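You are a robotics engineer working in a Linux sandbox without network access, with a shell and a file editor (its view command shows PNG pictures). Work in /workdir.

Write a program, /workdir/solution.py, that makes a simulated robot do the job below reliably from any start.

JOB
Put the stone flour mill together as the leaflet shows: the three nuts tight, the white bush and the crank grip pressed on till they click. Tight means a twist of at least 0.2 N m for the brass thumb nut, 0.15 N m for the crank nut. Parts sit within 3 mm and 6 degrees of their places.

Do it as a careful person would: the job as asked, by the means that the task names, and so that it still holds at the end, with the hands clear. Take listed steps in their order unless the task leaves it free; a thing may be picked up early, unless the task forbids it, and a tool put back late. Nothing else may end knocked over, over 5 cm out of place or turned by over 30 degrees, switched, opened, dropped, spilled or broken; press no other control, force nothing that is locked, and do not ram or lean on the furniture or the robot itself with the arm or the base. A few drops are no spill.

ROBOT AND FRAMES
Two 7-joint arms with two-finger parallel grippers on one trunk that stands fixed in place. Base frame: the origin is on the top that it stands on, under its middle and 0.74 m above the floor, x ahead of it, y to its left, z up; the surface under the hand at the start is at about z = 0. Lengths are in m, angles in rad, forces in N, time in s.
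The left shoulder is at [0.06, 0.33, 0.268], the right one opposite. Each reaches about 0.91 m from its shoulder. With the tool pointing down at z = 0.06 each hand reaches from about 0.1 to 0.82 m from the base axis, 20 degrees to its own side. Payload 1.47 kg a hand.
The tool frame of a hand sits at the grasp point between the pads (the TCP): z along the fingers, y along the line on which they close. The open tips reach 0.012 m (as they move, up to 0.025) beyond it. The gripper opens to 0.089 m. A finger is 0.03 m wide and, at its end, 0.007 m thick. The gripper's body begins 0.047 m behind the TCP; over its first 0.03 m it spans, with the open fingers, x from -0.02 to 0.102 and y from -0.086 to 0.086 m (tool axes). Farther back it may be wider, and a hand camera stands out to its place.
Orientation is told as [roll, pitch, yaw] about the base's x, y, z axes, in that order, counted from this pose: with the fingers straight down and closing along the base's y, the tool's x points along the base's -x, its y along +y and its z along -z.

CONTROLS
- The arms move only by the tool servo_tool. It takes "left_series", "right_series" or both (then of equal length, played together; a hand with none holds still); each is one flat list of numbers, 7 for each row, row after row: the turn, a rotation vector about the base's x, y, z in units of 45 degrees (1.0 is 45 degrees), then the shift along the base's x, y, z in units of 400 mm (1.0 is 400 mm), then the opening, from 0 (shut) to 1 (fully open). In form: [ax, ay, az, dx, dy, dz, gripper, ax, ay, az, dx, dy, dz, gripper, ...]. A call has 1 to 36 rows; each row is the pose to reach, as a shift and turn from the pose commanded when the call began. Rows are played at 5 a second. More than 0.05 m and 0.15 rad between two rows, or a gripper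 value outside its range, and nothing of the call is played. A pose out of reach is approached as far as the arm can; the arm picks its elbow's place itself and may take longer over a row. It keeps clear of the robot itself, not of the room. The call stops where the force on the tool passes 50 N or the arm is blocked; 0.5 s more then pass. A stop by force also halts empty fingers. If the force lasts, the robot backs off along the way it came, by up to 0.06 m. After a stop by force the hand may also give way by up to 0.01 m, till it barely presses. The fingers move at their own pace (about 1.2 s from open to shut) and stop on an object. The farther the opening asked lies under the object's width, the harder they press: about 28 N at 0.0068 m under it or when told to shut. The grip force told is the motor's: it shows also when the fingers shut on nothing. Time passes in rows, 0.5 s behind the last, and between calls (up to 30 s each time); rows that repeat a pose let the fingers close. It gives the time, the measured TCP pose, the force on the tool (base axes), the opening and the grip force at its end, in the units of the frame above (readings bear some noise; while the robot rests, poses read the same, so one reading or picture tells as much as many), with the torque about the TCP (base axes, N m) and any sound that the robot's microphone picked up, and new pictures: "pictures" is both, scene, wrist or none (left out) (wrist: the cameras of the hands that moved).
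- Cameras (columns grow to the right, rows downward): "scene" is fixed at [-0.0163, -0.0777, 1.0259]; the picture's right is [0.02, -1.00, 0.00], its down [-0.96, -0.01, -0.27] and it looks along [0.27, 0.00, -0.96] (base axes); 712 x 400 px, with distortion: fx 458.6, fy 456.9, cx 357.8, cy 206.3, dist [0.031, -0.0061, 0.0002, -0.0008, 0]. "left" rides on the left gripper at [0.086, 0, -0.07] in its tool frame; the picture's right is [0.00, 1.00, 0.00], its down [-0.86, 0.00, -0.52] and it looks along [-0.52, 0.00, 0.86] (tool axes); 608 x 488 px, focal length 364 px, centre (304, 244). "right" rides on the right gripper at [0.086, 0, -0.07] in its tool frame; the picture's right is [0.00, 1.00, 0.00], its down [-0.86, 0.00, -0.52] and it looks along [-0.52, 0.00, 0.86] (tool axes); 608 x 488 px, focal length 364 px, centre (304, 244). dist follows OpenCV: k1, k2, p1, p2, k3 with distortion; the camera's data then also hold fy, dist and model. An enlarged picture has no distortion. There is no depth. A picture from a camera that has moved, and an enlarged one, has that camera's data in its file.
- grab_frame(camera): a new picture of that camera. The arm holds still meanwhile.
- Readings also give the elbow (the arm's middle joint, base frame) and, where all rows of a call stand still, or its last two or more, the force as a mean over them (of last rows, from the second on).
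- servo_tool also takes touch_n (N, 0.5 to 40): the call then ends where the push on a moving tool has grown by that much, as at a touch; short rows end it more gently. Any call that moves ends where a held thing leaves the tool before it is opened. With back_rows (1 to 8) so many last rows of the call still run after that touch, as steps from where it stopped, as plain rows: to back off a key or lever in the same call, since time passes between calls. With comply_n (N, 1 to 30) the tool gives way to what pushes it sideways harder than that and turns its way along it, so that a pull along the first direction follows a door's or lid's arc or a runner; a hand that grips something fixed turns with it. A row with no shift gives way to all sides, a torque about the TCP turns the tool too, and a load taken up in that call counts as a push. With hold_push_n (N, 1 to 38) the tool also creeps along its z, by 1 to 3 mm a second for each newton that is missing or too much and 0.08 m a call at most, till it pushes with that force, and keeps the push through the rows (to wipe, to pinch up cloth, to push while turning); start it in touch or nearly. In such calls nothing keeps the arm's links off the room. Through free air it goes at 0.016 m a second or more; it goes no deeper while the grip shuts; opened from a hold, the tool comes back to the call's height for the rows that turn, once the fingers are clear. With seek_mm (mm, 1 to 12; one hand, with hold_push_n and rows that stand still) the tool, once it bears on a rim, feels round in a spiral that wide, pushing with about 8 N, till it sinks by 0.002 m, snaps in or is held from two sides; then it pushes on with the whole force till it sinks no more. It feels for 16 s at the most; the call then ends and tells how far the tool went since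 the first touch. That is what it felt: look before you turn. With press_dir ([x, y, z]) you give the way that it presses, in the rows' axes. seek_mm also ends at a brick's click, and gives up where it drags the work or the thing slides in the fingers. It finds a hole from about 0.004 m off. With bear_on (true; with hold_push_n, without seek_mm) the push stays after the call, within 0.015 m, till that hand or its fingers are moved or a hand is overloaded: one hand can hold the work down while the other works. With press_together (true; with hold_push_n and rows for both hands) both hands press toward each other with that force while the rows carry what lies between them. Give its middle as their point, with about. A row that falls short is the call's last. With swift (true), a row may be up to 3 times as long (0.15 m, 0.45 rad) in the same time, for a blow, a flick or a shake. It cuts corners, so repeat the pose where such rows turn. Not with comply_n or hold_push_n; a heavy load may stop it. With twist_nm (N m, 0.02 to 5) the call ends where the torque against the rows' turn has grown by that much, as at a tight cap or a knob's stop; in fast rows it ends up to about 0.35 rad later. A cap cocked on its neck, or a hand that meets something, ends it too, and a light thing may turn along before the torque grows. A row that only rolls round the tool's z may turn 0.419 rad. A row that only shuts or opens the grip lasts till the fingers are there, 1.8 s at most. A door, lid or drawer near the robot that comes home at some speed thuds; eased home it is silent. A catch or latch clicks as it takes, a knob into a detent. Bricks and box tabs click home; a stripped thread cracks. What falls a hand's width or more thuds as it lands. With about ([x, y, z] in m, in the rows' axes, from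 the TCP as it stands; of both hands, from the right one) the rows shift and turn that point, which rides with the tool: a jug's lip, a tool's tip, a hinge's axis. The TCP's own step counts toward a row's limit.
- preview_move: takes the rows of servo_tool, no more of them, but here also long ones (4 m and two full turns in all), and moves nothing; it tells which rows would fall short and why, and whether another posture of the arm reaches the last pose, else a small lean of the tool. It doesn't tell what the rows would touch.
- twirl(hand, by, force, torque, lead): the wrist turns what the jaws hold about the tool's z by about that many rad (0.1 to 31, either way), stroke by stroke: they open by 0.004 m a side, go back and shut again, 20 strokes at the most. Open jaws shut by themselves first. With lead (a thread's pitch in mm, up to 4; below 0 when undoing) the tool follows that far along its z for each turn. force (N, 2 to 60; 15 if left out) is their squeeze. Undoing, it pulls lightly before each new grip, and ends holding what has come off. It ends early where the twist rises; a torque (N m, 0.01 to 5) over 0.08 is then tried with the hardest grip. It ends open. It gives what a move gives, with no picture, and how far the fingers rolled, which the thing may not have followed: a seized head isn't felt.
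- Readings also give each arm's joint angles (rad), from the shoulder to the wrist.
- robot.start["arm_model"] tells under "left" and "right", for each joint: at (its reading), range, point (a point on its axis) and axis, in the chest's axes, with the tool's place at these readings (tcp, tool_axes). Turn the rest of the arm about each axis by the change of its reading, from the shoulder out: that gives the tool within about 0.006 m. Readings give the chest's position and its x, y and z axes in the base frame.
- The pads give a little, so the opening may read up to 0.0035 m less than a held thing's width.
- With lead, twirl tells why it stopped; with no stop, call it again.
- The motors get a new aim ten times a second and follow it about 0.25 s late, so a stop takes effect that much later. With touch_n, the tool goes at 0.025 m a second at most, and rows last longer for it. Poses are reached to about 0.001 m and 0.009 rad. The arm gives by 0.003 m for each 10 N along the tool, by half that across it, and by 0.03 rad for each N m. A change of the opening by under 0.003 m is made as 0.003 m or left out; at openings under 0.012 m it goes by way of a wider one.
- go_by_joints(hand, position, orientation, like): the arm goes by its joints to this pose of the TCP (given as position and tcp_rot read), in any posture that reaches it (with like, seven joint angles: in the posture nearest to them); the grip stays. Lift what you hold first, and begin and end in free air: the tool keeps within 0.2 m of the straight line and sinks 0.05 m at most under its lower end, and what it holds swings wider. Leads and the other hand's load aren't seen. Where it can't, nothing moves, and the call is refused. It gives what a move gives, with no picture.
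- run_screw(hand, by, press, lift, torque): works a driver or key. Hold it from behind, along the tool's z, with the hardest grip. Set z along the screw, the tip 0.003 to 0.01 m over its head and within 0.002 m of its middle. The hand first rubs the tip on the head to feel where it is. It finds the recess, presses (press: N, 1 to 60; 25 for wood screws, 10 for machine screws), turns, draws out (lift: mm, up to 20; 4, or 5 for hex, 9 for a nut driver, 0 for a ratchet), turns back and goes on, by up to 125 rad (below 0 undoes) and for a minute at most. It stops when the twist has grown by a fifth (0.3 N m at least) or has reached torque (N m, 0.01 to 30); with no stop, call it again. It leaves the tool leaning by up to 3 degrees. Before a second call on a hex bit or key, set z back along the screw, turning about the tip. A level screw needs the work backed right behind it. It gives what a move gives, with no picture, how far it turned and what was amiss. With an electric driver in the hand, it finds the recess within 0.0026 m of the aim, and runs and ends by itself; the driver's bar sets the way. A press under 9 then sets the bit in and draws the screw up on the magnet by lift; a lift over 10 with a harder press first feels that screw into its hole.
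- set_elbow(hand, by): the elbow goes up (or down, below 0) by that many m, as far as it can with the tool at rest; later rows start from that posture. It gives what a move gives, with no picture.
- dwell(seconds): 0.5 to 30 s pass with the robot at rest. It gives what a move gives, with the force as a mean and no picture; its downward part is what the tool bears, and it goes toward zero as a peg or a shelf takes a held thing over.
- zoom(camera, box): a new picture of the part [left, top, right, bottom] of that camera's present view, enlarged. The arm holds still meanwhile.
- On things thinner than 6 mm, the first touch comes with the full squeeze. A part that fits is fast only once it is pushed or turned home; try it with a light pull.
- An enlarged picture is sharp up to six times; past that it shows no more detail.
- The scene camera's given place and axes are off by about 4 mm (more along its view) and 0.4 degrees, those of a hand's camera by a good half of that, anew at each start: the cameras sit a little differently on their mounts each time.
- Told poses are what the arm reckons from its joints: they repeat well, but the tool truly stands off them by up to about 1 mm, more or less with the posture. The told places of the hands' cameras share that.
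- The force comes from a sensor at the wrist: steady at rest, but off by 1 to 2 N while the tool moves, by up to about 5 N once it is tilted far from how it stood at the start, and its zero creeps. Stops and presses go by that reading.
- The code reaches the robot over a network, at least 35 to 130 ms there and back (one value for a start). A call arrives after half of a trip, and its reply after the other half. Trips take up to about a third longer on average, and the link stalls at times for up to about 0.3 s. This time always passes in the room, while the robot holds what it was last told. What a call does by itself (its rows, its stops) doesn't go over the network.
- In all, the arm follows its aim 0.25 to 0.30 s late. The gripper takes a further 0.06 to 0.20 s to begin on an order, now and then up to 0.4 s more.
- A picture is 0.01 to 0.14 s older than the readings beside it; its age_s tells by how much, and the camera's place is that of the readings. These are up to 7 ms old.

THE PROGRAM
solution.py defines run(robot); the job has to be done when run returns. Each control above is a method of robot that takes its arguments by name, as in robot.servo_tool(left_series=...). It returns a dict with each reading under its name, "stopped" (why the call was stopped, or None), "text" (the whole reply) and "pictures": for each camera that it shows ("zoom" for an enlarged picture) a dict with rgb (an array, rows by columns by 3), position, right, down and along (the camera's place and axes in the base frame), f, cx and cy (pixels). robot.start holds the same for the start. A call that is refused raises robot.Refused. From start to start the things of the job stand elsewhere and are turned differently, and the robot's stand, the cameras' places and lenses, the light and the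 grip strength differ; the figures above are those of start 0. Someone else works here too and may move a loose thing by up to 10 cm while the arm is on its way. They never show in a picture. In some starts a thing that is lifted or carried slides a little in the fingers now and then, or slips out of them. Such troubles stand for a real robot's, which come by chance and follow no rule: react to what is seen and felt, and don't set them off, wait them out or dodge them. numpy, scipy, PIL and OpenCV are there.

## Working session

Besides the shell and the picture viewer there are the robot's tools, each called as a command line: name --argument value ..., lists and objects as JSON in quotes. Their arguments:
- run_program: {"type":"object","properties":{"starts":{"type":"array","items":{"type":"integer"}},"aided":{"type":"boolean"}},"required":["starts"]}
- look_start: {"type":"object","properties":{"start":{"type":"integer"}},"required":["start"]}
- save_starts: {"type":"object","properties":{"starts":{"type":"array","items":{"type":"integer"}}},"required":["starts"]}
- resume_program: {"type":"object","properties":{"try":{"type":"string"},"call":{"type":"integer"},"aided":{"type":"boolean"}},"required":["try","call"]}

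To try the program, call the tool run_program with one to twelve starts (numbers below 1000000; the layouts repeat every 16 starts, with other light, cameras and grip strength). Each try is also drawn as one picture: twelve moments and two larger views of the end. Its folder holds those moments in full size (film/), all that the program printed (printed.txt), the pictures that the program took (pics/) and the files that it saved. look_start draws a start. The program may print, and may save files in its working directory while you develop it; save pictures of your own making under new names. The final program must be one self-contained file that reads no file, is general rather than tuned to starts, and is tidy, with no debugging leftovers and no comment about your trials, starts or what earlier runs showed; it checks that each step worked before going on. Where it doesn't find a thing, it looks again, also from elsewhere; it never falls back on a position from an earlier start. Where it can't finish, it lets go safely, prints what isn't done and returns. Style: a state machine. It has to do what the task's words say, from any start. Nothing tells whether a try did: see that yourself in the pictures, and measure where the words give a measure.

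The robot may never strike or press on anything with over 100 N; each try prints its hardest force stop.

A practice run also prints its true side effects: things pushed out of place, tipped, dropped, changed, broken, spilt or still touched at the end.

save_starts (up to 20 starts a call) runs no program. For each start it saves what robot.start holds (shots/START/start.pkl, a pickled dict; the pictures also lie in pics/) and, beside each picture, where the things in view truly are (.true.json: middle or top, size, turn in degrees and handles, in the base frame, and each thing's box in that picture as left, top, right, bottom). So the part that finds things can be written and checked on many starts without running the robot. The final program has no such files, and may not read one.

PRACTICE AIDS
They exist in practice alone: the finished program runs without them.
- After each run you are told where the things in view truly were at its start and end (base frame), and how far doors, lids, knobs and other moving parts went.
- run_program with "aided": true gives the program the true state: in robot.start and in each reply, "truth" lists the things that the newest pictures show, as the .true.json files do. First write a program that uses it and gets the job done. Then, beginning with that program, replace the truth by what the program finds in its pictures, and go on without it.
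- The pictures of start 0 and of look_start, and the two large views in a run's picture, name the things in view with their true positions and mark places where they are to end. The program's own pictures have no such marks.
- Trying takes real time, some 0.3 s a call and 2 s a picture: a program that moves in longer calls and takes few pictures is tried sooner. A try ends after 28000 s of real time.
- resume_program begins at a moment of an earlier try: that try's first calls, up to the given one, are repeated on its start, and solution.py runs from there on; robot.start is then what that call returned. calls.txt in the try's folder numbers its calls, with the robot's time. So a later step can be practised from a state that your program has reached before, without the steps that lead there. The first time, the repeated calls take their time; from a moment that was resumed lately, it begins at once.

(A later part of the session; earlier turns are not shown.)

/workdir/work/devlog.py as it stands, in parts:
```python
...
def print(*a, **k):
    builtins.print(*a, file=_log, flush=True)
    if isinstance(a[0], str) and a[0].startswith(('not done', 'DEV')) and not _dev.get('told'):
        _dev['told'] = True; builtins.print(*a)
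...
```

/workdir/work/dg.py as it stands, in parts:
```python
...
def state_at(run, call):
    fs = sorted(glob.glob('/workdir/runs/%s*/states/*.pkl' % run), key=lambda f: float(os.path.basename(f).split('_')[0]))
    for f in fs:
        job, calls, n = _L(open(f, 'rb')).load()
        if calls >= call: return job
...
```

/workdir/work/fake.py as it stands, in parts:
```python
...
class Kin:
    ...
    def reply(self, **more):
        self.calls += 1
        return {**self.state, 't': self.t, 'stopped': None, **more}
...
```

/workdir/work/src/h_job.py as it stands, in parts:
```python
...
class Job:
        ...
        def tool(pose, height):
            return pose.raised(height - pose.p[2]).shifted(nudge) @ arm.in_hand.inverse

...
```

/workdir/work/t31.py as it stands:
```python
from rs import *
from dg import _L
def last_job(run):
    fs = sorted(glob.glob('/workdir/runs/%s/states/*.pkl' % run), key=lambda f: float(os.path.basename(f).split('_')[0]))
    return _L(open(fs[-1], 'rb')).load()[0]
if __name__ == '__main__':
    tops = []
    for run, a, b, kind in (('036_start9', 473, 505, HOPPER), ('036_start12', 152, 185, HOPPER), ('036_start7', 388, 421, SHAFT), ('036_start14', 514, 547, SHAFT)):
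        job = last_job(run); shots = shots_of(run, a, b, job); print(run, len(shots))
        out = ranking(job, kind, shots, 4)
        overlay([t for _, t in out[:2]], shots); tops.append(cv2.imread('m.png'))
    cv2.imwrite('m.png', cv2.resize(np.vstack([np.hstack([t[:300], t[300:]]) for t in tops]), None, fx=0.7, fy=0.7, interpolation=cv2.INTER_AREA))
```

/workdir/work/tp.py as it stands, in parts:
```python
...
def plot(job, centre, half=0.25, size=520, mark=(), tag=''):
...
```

View /workdir/runs/040_start125/film.png

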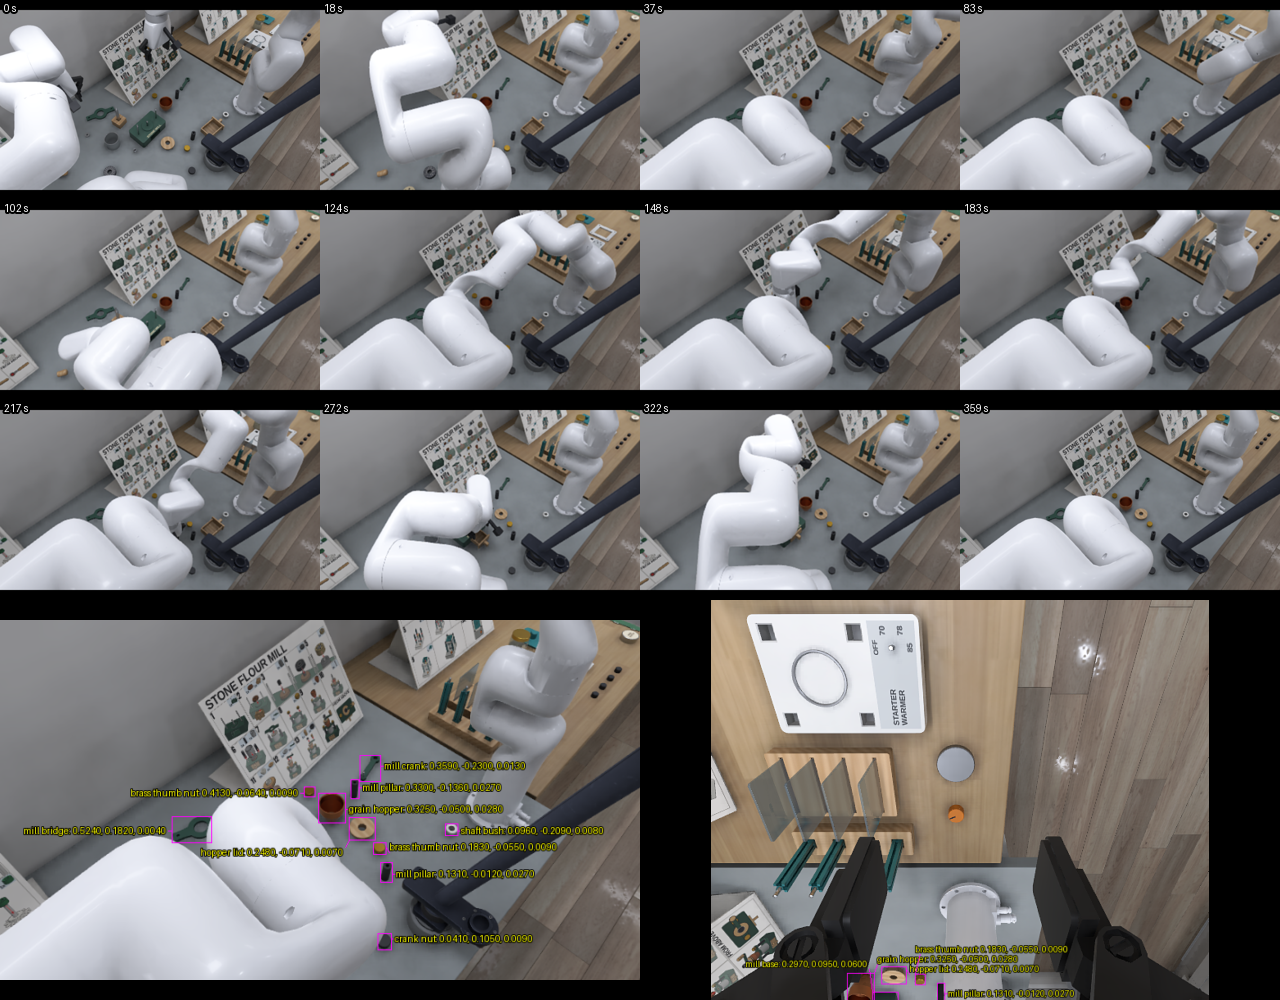

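```bash
cd /workdir/work; cat > t70.py <<'E'
from dg import *
for c in (182,188,190,192,194,200,206):
    job = state_at('040_start125', c)
    a = job.room.arms[1]
    print(c, 'tool', a.tool.p, 'aim', a.aim.p, 'q', a.joints, 'F', a.force, 'lean', a.tool.lean)
    print('   left', job.room.arms[0].tool.p, job.room.arms[0].joints)
    print('   ', a.reply['text'][:600].replace('\n',' | '))
E
python3 t70.py; grep -n "call 18[2-9]" -A3 ../runs/040_start125/log.txt | cut -c1-300
```

```text
182 tool [ 0.08 -0.75  0.35] aim [ 0.08 -0.75  0.35] q [-1.468 -0.197 -0.051  1.901 -0.007  1.436  0.052] F [ 0.3  0.  -0.2] lean 3.138592653589795
   left [0.298 0.095 0.129] [ 0.759 -0.309  0.023  2.667  0.003  0.782 -1.016]
    t: 238.7 | left_position: [0.0802, 0.7499, 0.3499] | left_tcp_rot: [0.0, -0.003, -1.571] | left_wrist_force: [-0.4, 0.1, 0.2] | left_moment: [0.0, -0.06, 0.0] | left_gripper_width: 0.0637 | left_gripper_force: 0.0 | left_joint angles: [-1.456, -0.194, -0.061, 1.897, -0.01, 1.44, 0.058] | left_elbow: [0.0562, 0.325, 0.5661] | right_position: [0.0796, -0.7497, 0.3502] | right_tcp_rot: [-0.003, 0.0, 1.571] | right_wrist_force: [0.3, 0.0, -0.2] | right_moment: [0.01, 0.04, 0.0] | right_gripper_width: 0.0756 | right_gripper_force: 0.1 | right_joint angles: [-1.468, -0.197, -0.051, 1.901, -0.007, 1.436, 0.052] | right_elbow: [0.05
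188 tool [ 0.595 -0.423  0.351] aim [ 0.595 -0.424  0.351] q [-0.157  0.202 -0.033  1.449  0.035  1.454 -0.136] F [-22.7 -13.3  -2.7] lean 3.093710622508733
   left [0.081 0.75  0.35 ] [-1.464 -0.197 -0.052  1.902 -0.009  1.433  0.059]
    t: 332.9 | left_position: [0.0805, 0.7503, 0.3503] | left_tcp_rot: [0.002, 0.005, -1.569] | left_wrist_force: [-0.1, 0.0, 0.1] | left_mean force: [0.04, -0.04, 0.13] | left_moment: [0.01, -0.01, 0.0] | left_gripper_width: 0.0299 | left_gripper_force: 0.1 | left_joint angles: [-1.464, -0.197, -0.052, 1.902, -0.009, 1.433, 0.059] | left_elbow: [0.0569, 0.324, 0.5661] | right_position: [0.5948, -0.4235, 0.351] | right_tcp_rot: [-0.023, 0.042, 3.086] | right_wrist_force: [-22.7, -13.3, -2.7] | right_mean force: [-22.73, -13.36, -2.72] | right_moment: [1.21, -1.78, -1.27] | right_gripper_width: 0.0637 | right_gripper_force: 0.0 | r
190 tool [ 0.599 -0.41   0.351] aim [ 0.599 -0.408  0.352] q [-0.154  0.175 -0.017  1.491  0.056  1.405 -0.155] F [-0.3  0.2  0.3] lean 3.0548410756265594
   left [0.08  0.751 0.35 ] [-1.463 -0.197 -0.052  1.901 -0.01   1.433  0.058]
    t: 335.5 | left_position: [0.0803, 0.7506, 0.3501] | left_tcp_rot: [0.002, 0.005, -1.569] | left_wrist_force: [0.1, -0.2, 0.1] | left_mean force: [0.04, -0.07, -0.1] | left_moment: [0.03, 0.02, 0.0] | left_gripper_width: 0.0299 | left_gripper_force: 0.1 | left_joint angles: [-1.463, -0.197, -0.052, 1.901, -0.01, 1.433, 0.058] | left_elbow: [0.0569, 0.324, 0.5659] | right_position: [0.5985, -0.4099, 0.3514] | right_tcp_rot: [-0.04, 0.077, 3.117] | right_wrist_force: [-0.3, 0.2, 0.3] | right_mean force: [-0.98, -0.11, 0.33] | right_moment: [-0.01, -0.03, 0.01] | right_gripper_width: 0.0637 | right_gripper_force: 0.2 | right_join
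192 tool [ 0.602 -0.402  0.35 ] aim [ 0.602 -0.399  0.35 ] q [-0.148  0.154 -0.01   1.529  0.065  1.36  -0.176] F [-1.6 -0.4 -0.3] lean 3.0250059219139933
   left [0.08 0.75 0.35] [-1.464 -0.199 -0.054  1.902 -0.01   1.433  0.058]
    t: 338.1 | left_position: [0.0796, 0.7502, 0.3501] | left_tcp_rot: [0.002, 0.006, -1.569] | left_wrist_force: [-0.1, 0.0, 0.0] | left_mean force: [-0.04, -0.07, -0.02] | left_moment: [0.01, -0.02, 0.01] | left_gripper_width: 0.0299 | left_gripper_force: 0.0 | left_joint angles: [-1.464, -0.199, -0.054, 1.902, -0.01, 1.433, 0.058] | left_elbow: [0.0569, 0.324, 0.5661] | right_position: [0.6015, -0.4015, 0.3505] | right_tcp_rot: [-0.044, 0.108, -3.136] | right_wrist_force: [-1.6, -0.4, -0.3] | right_mean force: [-1.11, -0.44, -0.08] | right_moment: [0.05, -0.09, -0.05] | right_gripper_width: 0.0637 | right_gripper_force: 0.1 | r
194 tool [ 0.604 -0.39   0.351] aim [ 0.604 -0.39   0.351] q [-0.141  0.131 -0.002  1.566  0.08   1.314 -0.204] F [-0.3 -0.3 -0.1] lean 2.9894922257522274
   left [0.08 0.75 0.35] [-1.463 -0.199 -0.054  1.902 -0.01   1.433  0.058]
    t: 340.8 | left_position: [0.0796, 0.7502, 0.3501] | left_tcp_rot: [0.002, 0.004, -1.569] | left_wrist_force: [0.2, 0.1, 0.0] | left_mean force: [0.14, -0.02, 0.04] | left_moment: [-0.01, 0.04, 0.01] | left_gripper_width: 0.0299 | left_gripper_force: 0.1 | left_joint angles: [-1.463, -0.199, -0.054, 1.902, -0.01, 1.433, 0.058] | left_elbow: [0.056, 0.3239, 0.5661] | right_position: [0.604, -0.39, 0.351] | right_tcp_rot: [-0.052, 0.143, -3.1] | right_wrist_force: [-0.3, -0.3, -0.1] | right_mean force: [-0.27, -0.15, 0.09] | right_moment: [0.04, -0.03, -0.01] | right_gripper_width: 0.0637 | right_gripper_force: 0.1 | right_joint
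200 tool [ 0.611 -0.354  0.354] aim [ 0.612 -0.356  0.354] q [-0.117  0.091  0.026  1.632  0.122  1.227 -0.283] F [0.  0.1 0.1] lean 2.914929044954042
   left [0.08 0.75 0.35] [-1.461 -0.199 -0.056  1.902 -0.01   1.433  0.058]
    t: 348.6 | left_position: [0.0796, 0.7504, 0.3502] | left_tcp_rot: [0.002, 0.005, -1.569] | left_wrist_force: [0.2, 0.0, 0.1] | left_mean force: [0.07, -0.03, 0.04] | left_moment: [0.01, 0.04, 0.01] | left_gripper_width: 0.0299 | left_gripper_force: 0.1 | left_joint angles: [-1.461, -0.199, -0.056, 1.902, -0.01, 1.433, 0.058] | left_elbow: [0.056, 0.3239, 0.5661] | right_position: [0.6107, -0.3544, 0.3539] | right_tcp_rot: [-0.066, 0.217, -2.986] | right_wrist_force: [0.0, 0.1, 0.1] | right_mean force: [-0.05, 0.1, 0.06] | right_moment: [0.0, 0.01, 0.0] | right_gripper_width: 0.0637 | right_gripper_force: 0.1 | right_joint ang
206 tool [ 0.619 -0.297  0.36 ] aim [ 0.62  -0.296  0.36 ] q [-0.068  0.072  0.077  1.663  0.152  1.154 -0.372] F [ 0.4 -0.1  0.1] lean 2.8460099374936454
   left [0.08 0.75 0.35] [-1.461 -0.199 -0.058  1.902 -0.01   1.431  0.058]
    t: 356.4 | left_position: [0.0796, 0.7501, 0.3501] | left_tcp_rot: [0.002, 0.005, -1.569] | left_wrist_force: [0.2, -0.1, -0.2] | left_mean force: [0.09, -0.05, -0.06] | left_moment: [0.02, 0.03, 0.0] | left_gripper_width: 0.0299 | left_gripper_force: 0.0 | left_joint angles: [-1.461, -0.199, -0.058, 1.902, -0.01, 1.431, 0.058] | left_elbow: [0.056, 0.3239, 0.5661] | right_position: [0.6191, -0.2966, 0.3597] | right_tcp_rot: [-0.058, 0.29, -2.815] | right_wrist_force: [0.4, -0.1, 0.1] | right_mean force: [0.4, -0.04, 0.07] | right_moment: [0.02, 0.06, 0.02] | right_gripper_width: 0.0637 | right_gripper_force: 0.1 | right_joint
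163:[call 182 t 320] 
164:CHOOSE  [call 182 t 320 real 644]
165-  errand bed stone right from [270.67 330.07   8.  ] to SEAT ease 0.53 w 48.0 lean 0.00 q7 -0.3 -0.3
166:LOCATE  [call 182 t 320 real 645]
167-bed stone: could not look at a part from close by: the right hand did not get there
168:RECOVER  [call 187 t 332 real 661]
169:[call 188 t 333] 
170:CHOOSE  [call 188 t 333 real 662]
171-  errand bed stone right from [270.67 330.07   8.  ] to SEAT ease 0.53 w 48.0 lean 0.00 q7 -0.8 -0.8
172:LOCATE  [call 188 t 333 real 663]
173:    !! call 189 go_by_joints {'stops so far': '1, the hardest at 62 N', 'stopped (right hand)': 'the force on the tool passed its limit at 62 N (the readings are from after the stop); the commanded pose is now the measured one'}
174-bed stone: could not look at a part from close by: the right hand did not get there
175:RECOVER  [call 189 t 334 real 665]
176-    !! call 190 dwell {'stops so far': '1, the hardest at 62 N'}
177-[call 190 t 336] 
178-CHOOSE  [call 190 t 336 real 666]
```

```bash
cd /workdir/work; sed -n 1,330p src/h_job.py
```

```text
# ---------------------------------------------------------------- the state machine

SEATED = 1.8 * MM
CAUGHT = {State.TIGHTEN: 1.5 * MM, State.SQUEEZE: 10 * MM}
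GIVE = 0.15 * MM
CRANK_AND_GRIP = 46 * MM
PATIENCE = 12
STROKE = 4.8
ELBOW_OUT = 1.4
STATIONS = ((0.29, 0.66, 2), (0.30, 0.46, 3), (0.53, 0.48, 2), (0.56, 0.20, 2), (0.46, 0.05, 1), (0.30, 0.30, 1),
            (0.26, 0.14, 2), (0.20, 0.06, 1))
UNKNOWN_TABLE = [column(0.1, 0, 0.15, half=(0.15, 1)), column(0.55, 0, CLUTTER_TOP, half=(0.3, 1)),
                 column(0.78, 0, 1, half=(0.1, 1))]


def hover_over(tool, thing):
    return tool.raised(max(0.03, thing.top + 0.055 - tool.p[2]))


class Job:
    """Each state is a method that does its work and returns the next state."""

    def __init__(self, robot):
        self.robot = robot
        self.arms = [Arm(robot, side) for side in SIDES]
        self.room = Room(self.arms)
        self.planner = Planner(self.room)
        self.step = self.errand = self.sought = self.first_sight = None
        self.setbacks, self.rounds, self.jams = (collections.Counter() for _ in range(3))
        self.surveys = self.clicks_before = 0
        self.finished = False

    def run(self, state=State.SURVEY):
        while state:
            try:
                state = getattr(self, state.name.lower())()
            except (Trouble, self.robot.Refused) as trouble:
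                self.note_setback(f"could not {state.value}: {trouble}")
                state = {State.RECOVER: State.LEAVE, State.LEAVE: None}.get(state, State.RECOVER)

    def note_setback(self, text, weight=1):
        print(f"{self.step.kind.name if self.step else 'mill'}: {text}")
        self.setbacks[self.step] += weight

    @property
    def worn_out(self):
        return self.setbacks[self.step] + self.rounds[self.step] / 4 > PATIENCE

    @property
    def clicks(self):
        return sum(arm.clicks for arm in self.arms)

    # -- moving

    def travel(self, arm, goal):
        """Takes a hand and its load to a pose in free air."""
        if np.linalg.norm(goal.p - arm.aim.p) < 0.045 and goal.angle_to(arm.aim) < 0.3:
            there = arm.move(goal, 0.02)
        else:
            if abs(arm.joints[2]) > ELBOW_OUT:
                arm.move(arm.within_reach(Pose((*arm.aim.p[:2], 0.52), arm.aim.R)))
            points = hand_points(max(arm.width, arm.opening))
            if arm.load:
                points = np.vstack([points, arm.in_hand(part_points(arm.load.kind))])
            route = Space(self.room, arm, (arm.load,), self.room.other(arm).aim).route(goal, points)
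            there = route and self.follow(arm, *route, goal)
        if not there:
            if not arm.reply["stopped"]:
                self.room.denied.append((arm, goal))
            raise Trouble(f"the {arm.side} hand did not get there")

    @staticmethod
    def follow(arm, rise, swings, goal):
        def reach(pose):
            return np.linalg.norm(pose.p - arm.aim.p) < 2 * MM or arm.move(pose)

        return reach(rise) and all(itertools.starmap(arm.swing_to, swings)) and reach(goal)

    def park(self, arm):
        if apart(arm.tool.p, arm.parking.p) > 0.02:
            self.travel(arm, arm.parking)

    def take_over(self, arm):
        self.park(self.room.other(arm))
        self.planner.busy = arm

    def descend(self, arm, tool, opening):
        """Comes down to a pose with the jaws at an opening, ready to stop at a touch."""
        arm.opening, arm.retreat = opening, arm.aim
        legs = [(tool.raised(0.02), 0.02), (tool, 5 * MM)]
        arm.play([arm.aim] + path(arm.aim, legs), touch_n=8)
        if np.linalg.norm(arm.tool.p - tool.p) > 2.5 * MM:
            if self.setbacks[self.step]:
                self.room.denied.append((arm, tool))
            raise Trouble("something is in the fingers' way")

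    @staticmethod
    def let_go(arm, thing, opening):
        """Opens the jaws and rises to where the camera has the part in view."""
        arm.load, arm.retreat, arm.opening = None, None, opening
        arm.play([arm.aim] + path(arm.aim, [(arm.aim.raised(0.01), 0.01), (hover_over(arm.aim, thing), 0.025)]))

    # -- looking

    def measure(self, thing, guess, view, search):
        """Fits a part that rests on something to a close picture."""
        turns = np.radians(((-8, -4, 0, 4, 8) if search > 5 * MM else (-3, 0, 3)) if thing.period else (0,))
        freedom = Freedom((search, search, 0), (5 * MM, 5 * MM, 0, 0, 0, 0.1 if thing.period else 0),
                          [(0, 0, turn) for turn in turns])
        return fit_model(thing.kind.solids, guess, [view], freedom, self.room.bodies(thing))

    def sight(self, arm, thing, search, turns=(0.0,)):
        """Looks at a part, which may be turned by any of these angles; notes where it is,
        and tells whether it was there."""
        if thing.kind is CRANK and thing.pose.p[2] > BASE.height:
            return self.sight_crank(arm, thing)
        view, fits, body = arm.close_view(thing.corners, search + 2 * MM), [], thing.pose(extent([thing.kind.body])[0])
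        guesses = [(thing.pose.spun(turn, thing.middle), search, 0.96 if turn else 1.0) for turn in turns]
        guesses += [(thing.pose.spun(math.pi, body), search, 0.96)] * (math.pi in turns and apart(body, thing.middle) > 3 * MM)
        for guess, reach, odds in guesses + [(thing.pose, 2 * MM, 1.04)] * (thing.kind is BASE):
            fit = self.measure(thing, guess, view, reach)
            fits.append((fit.share * odds, fit))
        fit = max(fits, key=lambda pair: pair[0])[1]
        if not fit.seen:
            return False
        if thing.kind is BASE:
            self.room.move_mill(fit.pose)
        else:
            thing.pose = fit.pose
        return True

    def sight_crank(self, arm, crank):
        """Finds how the crank is turned on its shaft. Its end may hang a little till its nut is tight."""
        room = self.room
        hub = flat(*room.fitted(SHAFT).pose.p[:2], step_of(CRANK).at[2], crank.pose.yaw)
        droops = (0.0,) if any(thing.kind is CRANK_NUT and thing.fast for thing in room.mill) else (0.0, 0.05, 0.1)
        for span in (0.24, math.pi):
            yaws = np.arange(-span, span, 0.02)
            view = arm.close_view(np.vstack([hub.spun(yaw)(CRANK.corners) for yaw in yaws]))
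            turns = [turn_of(about_z(yaw) @ turned((0, droop, 0))) for yaw in yaws for droop in droops]
            spread = (2 * MM, 2 * MM, 0, *(0.003 + 0.2 * max(droops),) * 2, 0.1)
            freedom = Freedom((1.5 * MM, 1.5 * MM, 0), spread, turns, hub.R, np.zeros(3))
            fit = fit_model(CRANK.solids, hub, [view], freedom, room.bodies(crank))
            if fit.seen and fit.share > 0.45:
                level_pose = flat(*fit.pose.p, fit.pose.yaw)
                for grip in (thing for thing in room.mill if thing.kind is GRIP):
                    grip.pose = level_pose @ crank.pose.inverse @ grip.pose
                crank.pose = level_pose
                return True
        return False

    def sight_twice(self, arm, thing):
        """Finds the place and the height of a part under the hand by looking at it from two sides."""
        across, targets = [], []
        for side in sorted((-1, 1), key=lambda side: side * arm.sign * arm.joints[6]):
            arm.wind_to(side * TURN / 4)
            fit = self.measure(thing, thing.pose, arm.close_view(thing.corners, 8 * MM), 6 * MM)
            if not fit.seen:
                raise Trouble(f"the {thing.kind.name} is not where it was")
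            middle = fit.pose(thing.kind.middle)
            ray = unit(middle - arm.tool(arm.mount.p))
            across.append(np.eye(3) - np.outer(ray, ray))
            targets.append(across[-1] @ middle)
        thing.pose = thing.pose.shifted(np.linalg.solve(sum(across), sum(targets)) - thing.middle)

    def sight_peg(self, arm, kind, owner):
        """Sets a part's place right by a peg on it, looking past the held part on both sides."""
        peg, start, fits = Thing(kind, owner.pose), arm.aim, []
        for side in (-1, 1):
            arm.move(start.shifted(side * 0.035 * start.R[:, 1]), 0.02)
            fits.append(self.measure(peg, peg.pose, arm.close_view(peg.corners, 5.5 * MM), 3.5 * MM))
        places = [fit.pose.p for fit in fits if fit.seen and fit.share > 0.85 * max(each.share for each in fits)]
        if not places:
            raise Trouble(f"the {kind.name} is not where it was")
        owner.pose = Pose(np.mean(places, axis=0), owner.pose.R)

    def identify(self, arm, thing):
        """Finds from close by which way up a stray part lies, and tells whether it is that part at all.
        The more often it has been missed, the less is asked of the fit, for it may be leaning on something."""
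        view, kind, fits = arm.close_view(thing.corners, 0.02), thing.kind, []
        solids, bodies = [*kind.solids, *kind.marks], self.room.bodies(thing)
        least = 0.45 - 0.025 * sum(other.kind is kind for other in self.room.doubts)
        for guise in (guise for guise in guises(kind, True) if guise.kind is kind):
            turns = [(0, 0, yaw) for yaw in np.arange(0, guise.period or 0.01, 2 * MM / extent(solids)[1])]
            freedom = Freedom((10 * MM, 10 * MM, 0), (5 * MM, 5 * MM, 0, 0, 0, 0.1 * bool(guise.period)), turns)
            fits.append(fit_model(solids, guise.pose.shifted(thing.middle * (1, 1, 0)), [view], freedom, bodies))
        poses = [fit.pose for fit in fits if fit.seen and fit.share > least]
        thing.pose = max(poses, key=lambda pose: evidence(solids, pose, view, bodies), default=thing.pose)
        thing.stray = False
        return bool(poses) and kind.unlike(Shot(view, arm.grey).colour_of(thing)) < 4.5

    @staticmethod
    def measure_load(arm, view, guess, search=0.0):
        """Fits the held part, free to have slid and swung between the pads; the pose is in the tool's frame."""
        kind = arm.load.kind
        turns = [(0, turn, 0) for turn in (np.linspace(-0.3, 0.3, 7) if search else (0,))]
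        freedom = Freedom((search, 0, search), (3 * MM, 0.5 * MM, 3 * MM, 0.003, 0.1, 0.05 if kind.period else 0),
                          turns, arm.tool.R)
        fit = fit_model(kind.solids, arm.tool @ guess, [view], freedom)
        return Fit(arm.tool.inverse @ fit.pose, fit.share, fit.count)

    def mind_load(self, arm):
        """Tells whether the held part can be made out, and notes it if it has slid since it was taken.
        A picture tells little along its line of sight, so a shift that way counts for less."""
        if not arm.laden:
            raise Trouble("it is no longer held")
        first, middle = self.first_sight, arm.load.kind.middle
        view = arm.close_view(arm.load.corners, 8 * MM)
        fit = self.measure_load(arm, view, first.pose)
        if fit.share < 0.85 * first.share:
            wide = self.measure_load(arm, view, first.pose, 8 * MM)
            fit = wide if wide.share > 1.15 * fit.share else fit
        if fit.share < 0.15:
            return False
        shift, ray = fit.pose(middle) - first.pose(middle), unit(first.pose(middle) - arm.mount.p)
        if np.linalg.norm(shift - 0.75 * (shift @ ray) * ray) > 0.8 * MM or fit.pose.angle_to(first.pose) > 0.05:
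            arm.in_hand = fit.pose @ first.pose.inverse @ arm.in_hand
            arm.load.pose, self.first_sight = arm.tool @ arm.in_hand, fit
        return True

    def lookout(self, arm, above, mate):
        """The pose next to this one from which the held part hides least of its mate."""
        space, choices = Space(self.room, arm), []
        for back, side in itertools.product((0, 0.015, 0.03, 0.045), (0, -0.025, 0.025)):
            tool = above.shifted(above.R @ (-back, side, 0))
            bodies = [(arm.load.kind.solids, tool @ arm.in_hand), *self.room.bodies(mate)]
            if space.comfort(tool) > 0 or back == side == 0:
                count = len(contour(mate.kind.solids, mate.pose, arm.view_of(arm.lens, tool), 3 * MM, bodies)[0])
                choices.append(((count + 20) * (1 - 5 * math.hypot(back, side)), tool))
        return max(choices, key=lambda choice: choice[0])[1]

    def goal(self, mate):
        """The errand's goal on the mill as that has last been seen."""
        seat, period = self.room.seat(self.step, mate), self.step.period
        turn = wrap(self.errand.goal.yaw - seat.yaw)
        return seat.spun(turn - wrap(turn, period) if period else turn)

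    def photograph(self, arm):
        """Shots from all over one side of the table, from other places each time."""
        self.take_over(arm)
        back, aside = 0.02 * (self.surveys % 3), 0.04 * (self.surveys % 2)
        stations = [hand_pose((x - back * (x > 0.4), arm.sign * (y + aside), 0.33 + 0.1 * bool(arm.load)),
                              arm.sign * quarters * TURN / 4, 0.35) for x, y, quarters in STATIONS]
        pictures = []
        for station in stations if apart(arm.aim.p, arm.parking.p) < 0.1 else stations[::-1]:
            if Space(self.room, arm).ease(station, hand_points(OPEN), 0.0) > 0:
                self.travel(arm, station)
                if not arm.load and arm.opening < OPEN:
                    arm.set_opening(OPEN)
                pictures.append((arm.picture(), arm.tool, np.vstack([each.spine for each in self.arms])))
        return arm.shots(pictures)

    # -- the states

    def survey(self):
        room, sought = self.room, self.sought
        room.clutter = UNKNOWN_TABLE
        order = sorted(self.arms, key=lambda arm: arm is not self.planner.busy)
        albums = [self.photograph(arm) for arm in order]
        shots, held = albums[0] + albums[1], [arm.load for arm in self.arms]
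        for thing in room.loose:
            if thing is sought or (thing not in held and seen_through(thing, shots)):
                room.things.remove(thing)
        if sought and sought.kind is BASE:
            self.find_mill(shots)
        found = find_parts(room.missing, room.things, room, shots, 1.0, self.surveys > 0)
        if not self.surveys:
            for arm, album, tilt in zip(order, albums, camera_tilts(albums, found)):
                arm.mount = arm.mount @ tilt
                for shot in album:
                    shot.view.pose = shot.view.pose @ tilt
        room.add(found, shots)
        for least in (0.7, 0.45)[:1 + (self.surveys > 0)]:
            room.add(find_parts(room.missing, room.things, room, shots, least, self.surveys > 0), shots)
        map_room(room, shots)
        self.sought, self.surveys = None, self.surveys + 1
        if room.missing:
            self.note_setback("not found: " + ", ".join(kind.name for kind in room.missing), 3)
            return State.LEAVE if self.worn_out else State.SURVEY
        return State.ALIGN if any(held) else State.CHOOSE

    def find_mill(self, shots):
        room = self.room
        for base in find_parts([BASE], room.loose, room, shots, 0.7):
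            room.move_mill(lettered_way(base, shots))

    def search(self):
        self.note_setback(f"the {self.sought.kind.name} is not where it was")
        self.room.doubts.append(Thing(self.sought.kind, self.sought.pose))
        return State.RECOVER if self.worn_out else State.SURVEY

    def choose(self):
        for self.step in LEAFLET:
            thing = self.room.done(self.step)
            if thing and (thing.fast or not self.step.fasten):
                continue
            self.rounds[self.step] += 1
            if self.worn_out:
                return State.LEAVE
            if thing:
                return self.step.fasten
            self.errand = self.planner.errand_for(self.step)
            if not self.errand:
                self.note_setback("found no way to bring it", 3)
                return State.SURVEY
            return State.LOCATE
        self.step = None
        return State.LEAVE if self.worn_out else State.FINISH

    def locate(self):
        errand = self.errand
        arm, thing, before = errand.arm, errand.thing, errand.thing.pose
        self.take_over(arm)
        if arm.opening > errand.hold.opening + 5 * MM:
            arm.set_opening(errand.hold.opening)
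        self.travel(arm, hover_over(thing.pose @ errand.grasp, thing))
        alike = {SIXTH: (-SIXTH / 3, SIXTH / 3), TURN: () if thing.kind is BASE else (math.pi,)}.get(thing.period, ())
        if (thing.stray and not self.identify(arm, thing)) or not self.sight(arm, thing, 12 * MM, (0.0, *alike)):
            self.sought = thing
            return State.SEARCH
        moved = apart(before(thing.kind.middle), thing.middle) > 5 * MM or before.angle_to(thing.pose) > 0.1
        return State.CHOOSE if moved else State.GRASP

    def grasp(self):
        errand = self.errand
        arm, thing, hold = errand.arm, errand.thing, errand.hold
        self.descend(arm, thing.pose @ errand.grasp, hold.opening)
        if hold is PUSHER:
```

```bash
cd /workdir/work; cat src/f_find.py
```

```text
# ---------------------------------------------------------------- finding things on the table

CLUTTER_TOP = 0.27


def tones(view):
    """A picture's lightness and hue on a log scale, and where it is even."""
    tone = cv2.GaussianBlur(np.log(view.rgb.astype(np.float32) + 20), (0, 0), 0.9)
    light = tone.mean(axis=2)
    slope = np.hypot(*(cv2.Sobel(light, -1, *d, scale=1 / 8) for d in ((1, 0), (0, 1))))
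    return light, tone - light[..., None], slope < 0.012 + 2.2 * np.percentile(slope[::4, ::4], 30)


def patches(mask):
    """The connected patches of a mask, as labels and the size of each."""
    _, labels, stats, _ = cv2.connectedComponentsWithStats(mask.astype(np.uint8), connectivity=4)
    return labels, stats[:, cv2.CC_STAT_AREA] * (np.arange(len(stats)) > 0)


def table_grey(views):
    """The table's lightness and hue as one camera shows them: those of the largest even, grey patch."""
    greys = []
    for light, hue, even in map(tones, views):
        labels, sizes = patches(even & (light > 4.2) & (np.abs(hue).max(axis=2) < 0.16))
        patch = labels == sizes.argmax()
        greys.append([np.median(light[patch]), *np.median(hue[patch], axis=0)])
    return np.median(greys, axis=0)


class Shot:
    """A wide view of the table: where it shows bare table, and all colours as they differ from the table's.
    The robot's own links, given as points, are never taken for table."""

    def __init__(self, view, grey, links=()):
        light, hue, even = tones(view)
        light, hue = light - grey[0], hue - grey[1:].astype(np.float32)
        plain = (even & (np.linalg.norm(hue, axis=2) < 0.025) & (light > -0.7) & (light < 0.35)).astype(np.uint8)
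        for point in links:
            if view.grain(point) > 0.05 / view.f:
                cv2.circle(plain, np.round(view.project(point)).astype(int).tolist(), int(0.07 / view.grain(point)), 0, -1)
        grain = view.pose.p[2] / view.f
        gap = cv2.getStructuringElement(cv2.MORPH_ELLIPSE, (1 + 2 * round(5 * MM / grain),) * 2)
        labels, sizes = patches(cv2.morphologyEx(plain, cv2.MORPH_OPEN, gap))
        self.view, self.bare = view, (sizes * grain ** 2 > 0.004)[labels].astype(np.uint8)
        light -= np.median(light[self.bare > 0]) if self.bare.any() else 0.0
        self.colours = np.dstack([light, hue[..., 0], hue[..., 2]]).astype(np.float16)

    def colour_of(self, thing):
        pixels = self.view.project(thing.corners)
        low, high = np.maximum(pixels.min(0), 0), np.minimum(pixels.max(0), self.view.size - 1)
        grid = np.stack(np.meshgrid(*np.linspace(low, high, 22).T), -1).reshape(-1, 2)
        on_it = hidden(self.view.on_level(grid, -MM), self.view.pose.p, [(thing.kind.solids, thing.pose)])
        columns, rows = np.round(grid[on_it] if on_it.any() else grid).astype(int).T
        return np.median(self.colours[rows, columns].astype(float), axis=0)

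    def sight_of(self, thing):
        """The share of a part that is in the picture and clear of the fingers."""
        points, view = np.vstack([thing.corners, (thing.corners + thing.middle) / 2]), self.view
        return np.mean(view.shows(view.project(points), 0) & ~hidden(points, view.pose.p, view.bodies))

    def confirm(self, agreed):
        """Keeps only the bare patches that other pictures bear out in good part."""
        labels, sizes = patches(self.bare)
        self.bare &= (np.bincount(labels.ravel(), agreed.ravel()) > 0.25 * sizes)[labels]

    def forget(self, thing):
        """Counts a part, with the shadow round it, as bare table, unless something else hides it."""
        near, round_it = np.zeros((2, *self.bare.shape), np.uint8)
        for outline in outlines(thing.kind, thing.pose, self.view.project):
            for mask, width in ((near, 0.018), (round_it, 0.05)):
                cv2.fillPoly(mask, [outline], 1)
                cv2.polylines(mask, [outline], True, 1, max(1, int(width / max(self.view.grain(thing.pose.p), 1e-4))))
        if 3 * np.sum(self.bare[round_it > near]) > np.sum(round_it > near):
            self.bare |= near


def seen_through(thing, shots):
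    """Whether several shots show bare table where a part's middle should be."""
    pixels = [(shot, shot.view.project(thing.middle)) for shot in shots]
    return sum(bool(shot.view.shows(pixel) and shot.bare[int(pixel[1]), int(pixel[0])]) for shot, pixel in pixels) > 1


def outlines(kind, pose, project):
    """Polygons that together cover a part in a picture or on a map."""
    for solid in kind.solids:
        if not isinstance(solid, Wire):
            pixels = np.round(project(pose(solid_points(solid)))).astype(np.int32)
            is_plate = isinstance(solid, Prism) and solid.high[2] < 0.01 and abs(pose.R[2, 2]) > 0.9
            yield from np.split(pixels, 2) if is_plate else [cv2.convexHull(pixels)]


class Chart:
    """A grid over the table; rows run along y and columns along x."""

    def __init__(self, cell):
        self.cell, self.low = cell, np.array([-0.04, -0.84])
        self.size = [round(0.88 / cell), round(1.68 / cell)]

    def place(self, columns, rows):
        return self.low[0] + self.cell * columns, self.low[1] + self.cell * rows

    def warp(self, view, z):
        """The mapping from a picture to the grid, laid at this height."""
        pixels = (view.size * np.array([(0.3, 0.3), (0.7, 0.3), (0.7, 0.7), (0.3, 0.7)])).astype(np.float32)
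        cells = (view.on_level(pixels, z)[:, :2] - self.low) / self.cell
        return cv2.getPerspectiveTransform(pixels, cells.astype(np.float32))

    def empty(self, shots, z):
        """How many pictures see through each cell, at this height, to bare table."""
        return sum(cv2.warpPerspective(shot.bare, self.warp(shot.view, z), self.size, flags=cv2.INTER_NEAREST)
                   for shot in shots)


def guises(kind, fallen):
    """How a part may be met on the table: as it is laid out or, if it may have fallen, any way up."""
    leans = kind.leans if fallen else {GRIP: kind.leans[1:2], SHAFT: ()}.get(kind, kind.leans[:1])
    return [Thing(kind, resting(kind, turned((0, lean, 0)))) for lean in leans] + [Thing(HOLDER, Pose())] * (kind is SHAFT)


def candidates(guise, known, shots, chart):
    """The places where an island in the bare table, less the known things, has about the outline of a part;
    the likeliest first."""
    kind = guise.kind
    filled = np.float32(chart.empty(shots, 0.7 * guise.pose(solid_points(kind.body))[:, 2].max()) == 0)
    for thing in known:
        for outline in outlines(thing.kind, thing.pose, lambda points: (points[:, :2] - chart.low) / chart.cell):
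            cv2.fillPoly(filled, [outline], 0.0)
            cv2.polylines(filled, [outline], True, 0.0, 3)
    half = int((extent(kind.solids)[1] + 0.016) / chart.cell)
    poses = [guise.pose.spun(yaw, 0 * UP) for yaw in np.arange(0, guise.period - 0.01, TURN / 24)]
    poses = poses if guise.period > SIXTH else [guise.pose]
    score, which = np.zeros_like(filled), np.zeros(filled.shape, np.uint8)
    for number, pose in enumerate(poses):
        shape = np.zeros((2 * half + 1,) * 2, np.uint8)
        for outline in outlines(kind, pose, lambda points: points[:, :2] / chart.cell + half):
            cv2.fillPoly(shape, [outline], 1)
        outside = cv2.distanceTransform(1 - shape, cv2.DIST_L2, 3) * chart.cell
        core, rim = outside <= 2.5 * MM, (outside > 6 * MM) & (outside < 14 * MM)
        match = cv2.filter2D(filled, -1, (core / core.sum() - rim / rim.sum()).astype(np.float32))
        which[match > score], score = number, np.maximum(score, match)
    while score.max() > 0.3:
        _, peak, _, (column, row) = cv2.minMaxLoc(score)
        cv2.circle(score, (column, row), int(0.016 / chart.cell), 0.0, -1)
        yield peak, Thing(kind, poses[which[row, column]].shifted((*chart.place(column, row), 0)))


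def likeness(thing, shots):
    """Sets a candidate's place right, and tells how well the nearest pictures bear out its edges and colour."""
    kind = thing.kind
    shots = sorted((shot for shot in shots if shot.sight_of(thing) > 0.4),
                   key=lambda shot: np.linalg.norm(thing.middle - shot.view.pose.p) - shot.sight_of(thing))[:4]

    def off_colour():
        misses = [kind.unlike(shot.colour_of(thing)) for shot in shots]
        return np.percentile(misses, 25) if shots else math.inf

    if off_colour() > 4:
        return 0.0
    turns = np.radians(range(-12, 13, 3) if thing.period > SIXTH else (0,))
    spread = (5 * MM, 5 * MM, 0, 0, 0, 0.1 * (len(turns) > 1))
    freedom = Freedom((9 * MM, 9 * MM, 0), spread, [(0, 0, turn) for turn in turns])
    views = [shot.view.cut(thing.corners, 0.02) for shot in shots]
    poses = [search_pose(kind.solids, thing.pose, view, freedom, (), view.grain(thing.pose.p)) for view in views]
    middles = np.array([pose(kind.middle) for pose in poses])
    scatter = np.linalg.norm(middles - np.median(middles, axis=0), axis=1)
    fit = fit_model(kind.solids, poses[scatter.argmin()], views, Freedom((0, 0, 0), spread))
    thing.pose = fit.pose
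    return fit.share - 0.15 * max(off_colour() - 1, 0) - 0.02 * np.median(scatter) / MM - 0.15 / len(views)


def overlap(a, b):
    """Whether two things would have to share their ground."""
    hulls = [cv2.convexHull(np.float32(thing.pose(part_points(thing.kind))[:, :2] / MM)) for thing in (a, b)]
    return cv2.intersectConvexConvex(*hulls)[0] > 0.2 * min(map(cv2.contourArea, hulls))


def proposals(kind, known, fallen, shots):
    """Candidates for a part, each with a score, leaving out what stands where known things do."""
    for guise in guises(kind, fallen):
        fresh = ((outline, thing) for outline, thing in candidates(guise, known, shots, Chart(2 * MM))
                 if not any(overlap(thing, other) for other in known))
        for outline, thing in itertools.islice(fresh, int(8 + 0.2 / extent(kind.solids)[1])):
            thing.stray = fallen and thing.kind not in (BASE, HOLDER)
            score = likeness(thing, shots) + 0.5 * outline - 0.03 * fallen * thing.pose.lean
            yield score - 0.5 * (fallen and thing.kind is HOLDER and seen_through(thing, shots)), thing


def find_parts(wanted, known, room, shots, least, fallen=False):
    """Shares the likely places out among the wanted parts. The kit's parts lie together, so what lies far from
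    the rest counts for less; so do a place where a close look did not find the part, and one that something else
    has always taken up."""
    found = sorted(((score, kind, thing) for kind in dict.fromkeys(wanted)
                    for score, thing in proposals(kind, known + room.holders * (kind is not SHAFT), fallen, shots)
                    if score > least),
                   key=lambda entry: -entry[0])
    if not found:
        return []
    centre = np.median([thing.middle for thing in known or [entry[2] for entry in found[:12]]], axis=0)
    places, worth, choices = [], np.zeros((len(wanted), len(found))), {}
    for score, kind, thing in found:
        score -= max(apart(thing.middle, centre) - 0.45, 0) + least
        score -= 0.15 * sum(other.kind is kind and apart(other.middle, thing.middle) < 0.012 for other in room.doubts)
        score -= 0.3 * (clearance(thing.middle[None], room.foreign or TRUNK) < 0)
        place = next((i for i, other in enumerate(places) if overlap(thing, other)), len(places))
        places += [thing] * (place == len(places))
        for row in (row for row, other in enumerate(wanted) if other is kind and score > worth[row, place]):
            worth[row, place], choices[row, place] = score, thing
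    return [choices[pair] for pair in zip(*linear_sum_assignment(worth, maximize=True)) if pair in choices]


def lettered_way(base, shots):
    """The base's pose or its half turn, whichever has the bright lettering over the drawer's opening."""
    strip = level(np.mgrid[-40:41:2, -41:-28:2].reshape(2, -1).T, 47) * MM

    def brightness(pose):
        return sum(np.mean(sampled(shot.view.rgb, shot.view.project(pose(strip))))
                   for shot in shots if shot.sight_of(base) > 0.9)

    return max((base.pose, base.pose.spun(math.pi)), key=brightness)


def camera_tilts(albums, things):
    """For each camera's album of shots, the small turn about the finger tips that makes them all agree on where
    the parts are. The parts are moved to those places."""
    tips, sightings = MOUNT.inverse((0, 0, tip_length(OPEN))), []
    freedom = Freedom((5 * MM, 5 * MM, 0), (5 * MM, 5 * MM, 0, 0, 0, 0))
    for (camera, album), (number, thing) in itertools.product(enumerate(albums), enumerate(things)):
        for view in (shot.view for shot in album if shot.sight_of(thing) == 1):
            fit = fit_model(thing.kind.solids, thing.pose, [view.cut(thing.corners, 0.012)], freedom)
            if fit.share > 0.5:
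                sightings.append((camera, number, view.pose, view.pose.inverse(fit.pose(thing.kind.middle))))

    def unpack(values):
        turns, shifts = values[:6].reshape(2, 3) * 0.002, level(values[6:].reshape(-1, 2), 0) * 0.01
        return [Pose(tips - turned(turn) @ tips, turned(turn)) for turn in turns], shifts

    def misses(values):
        tilts, shifts = unpack(values)
        middles = [thing.middle + shift for thing, shift in zip(things, shifts)]
        rays = [unit((pose @ tilts[camera]).inverse(middles[number])) - unit(seen)
                for camera, number, pose, seen in sightings]
        return np.concatenate([0.5 * values, np.ravel(rays) / 0.001])

    tilts, shifts = unpack(least_squares(misses, np.zeros(6 + 2 * len(things)), loss="soft_l1", ftol=1e-4).x)
    for thing, shift in zip(things, shifts):
        thing.pose = thing.pose.shifted(shift)
    return tilts


def map_room(room, shots):
    """Notes the bare table, and everything else that the pictures can't see through as columns of clutter."""
    chart = Chart(8 * MM)
    agreed = np.uint8(chart.empty(shots, 0.0) > 1)
    for shot in shots:
        shot.confirm(cv2.warpPerspective(agreed, chart.warp(shot.view, 0.0), shot.view.size.tolist(),
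                                         flags=cv2.INTER_NEAREST | cv2.WARP_INVERSE_MAP))
        for thing in room.things:
            shot.forget(thing)
    labels, sizes = patches(chart.empty(shots, 0.0) > 0)
    x, y = chart.place(*np.meshgrid(*map(np.arange, chart.size)))
    cells = np.stack([x, y, 0 * x], axis=-1)
    room.floor = cells[::2, ::2][((labels == sizes.argmax()) & (x > 0.1))[::2, ::2]]
    known = [piece for thing in room.things + room.holders for piece in thing.columns] or TRUNK
    standing = np.array([gaps(row, known)[0].min(axis=1) > 0.012 for row in cells]) & (x > 0.06)
    heights = np.zeros_like(x)
    for foot in (np.zeros(2), *(arm.shoulder for arm in room.arms)):
        standing &= np.hypot(x - foot[0], y - foot[1]) > 0.11
    for z in np.arange(4 * MM, CLUTTER_TOP, 0.02):
        standing &= chart.empty(shots, z) == 0
        heights[standing] = z + 0.02
    room.clutter = [column(room.floor[:, 0].max() + 0.11, 0, 1, half=(0.1, 1))]
    for i, strip in enumerate(heights.T):
        for top, run in itertools.groupby(enumerate(strip), key=lambda cell: cell[1]):
            rows = [row for row, _ in run]
            if top:
                half = np.array([1, len(rows)]) * chart.cell / 2
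                room.clutter.append(column(*chart.place(i, np.mean(rows)), top, half=tuple(half)))
    room.foreign = room.foreign or room.clutter
```

```bash
cd /workdir/work; cat tp.py; cat > t70.py <<'E'
from dg import *
job = state_at('040_start125', 182)
room = job.room
C = np.array(room.clutter); print(len(C)); print(C[C[:,7]>0.3][:40])
E
python3 t70.py
```

```text
"""top-down plot of the room as the job knows it"""
from t31 import *
def plot(job, centre, half=0.25, size=520, mark=(), tag=''):
    im = np.full((size, size, 3), 255, np.uint8); k = size / 2 / half
    px = lambda p: (int(size / 2 - k * (p[1] - centre[1])), int(size / 2 - k * (p[0] - centre[0])))
    def col(c, colour, fill=False):
        x, y, co, s, a, b, r, top = c
        pts = [(x + co * u - s * v + r * math.cos(t), y + s * u + co * v + r * math.sin(t)) for u in (-a, a) for v in (-b, b) for t in np.arange(0, 6.3, 0.3)]
        h = cv2.convexHull(np.int32([px(p) for p in pts]))
        cv2.fillPoly(im, [h], colour) if fill else cv2.polylines(im, [h], True, colour, 1)
    for p in job.room.floor: cv2.circle(im, px(p), 1, (150, 220, 150), -1)
    for c in [*job.room.fixed, *map(foot_of, job.arms)]: col(c, (max(0, 220 - int(c[7] * 700)),) * 3, True)
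    for t in job.room.things:
        for c in t.columns: col(c, (0, 0, 255) if t in mark else (255, 0, 0) if t.step or t.kind is BASE else (0, 140, 0))
        if not t.step: cv2.putText(im, t.kind.name[:6], px(t.middle), 0, 0.4, (0, 0, 0), 1)
    cv2.putText(im, tag, (4, 18), 0, 0.6, (0, 0, 200), 2)
    return im
if __name__ == '__main__':
    ims = []
    for run in sys.argv[1:]:
        job = last_job(run); step = next(s for s in LEAFLET if not job.room.done(s))
        ts = [t for t in job.room.loose if t.kind is step.kind]
        print(run, step.kind.name, [(t.middle.round(3), round(t.pose.lean, 2), t.pose.R[:, 2].round(2)) for t in ts], 'missing', [k.name for k in job.room.missing])
        ims.append(plot(job, ts[-1].middle if ts else job.room.base.pose.p, mark=ts, tag=run[-3:]))
    while len(ims) % 3: ims.append(ims[0] * 0)
    cv2.imwrite('m.png', np.vstack([np.hstack(ims[i:i + 3]) for i in range(0, len(ims), 3)]))
1375
[[0.854 0.    1.    0.    0.1   1.    0.    1.   ]]
```

```bash
cd /workdir/work; ls ../runs/040_start125/pics | head -40; python3 - <<'E'
from tp import *
from dg import state_at
job = state_at('040_start125', 182)
im = plot(job, (0.4, 0, 0), 0.85, 900)
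cv2.imwrite('m.png', im[200:750])
E
```

```text
000_left.json
000_left.png
000_right.json
000_right.png
000_scene.json
000_scene.png
006_left.json
006_left.png
009_left.json
009_left.png
011_left.json
011_left.png
014_left.json
014_left.png
016_left.json
016_left.png
019_left.json
019_left.png
021_left.json
021_left.png
024_left.json
024_left.png
028_right.json
028_right.png
030_right.json
030_right.png
033_right.json
033_right.png
035_right.json
035_right.png
038_right.json
038_right.png
040_right.json
040_right.png
043_right.json
043_right.png
045_right.json
045_right.png
054_zoom.json
054_zoom.png
```

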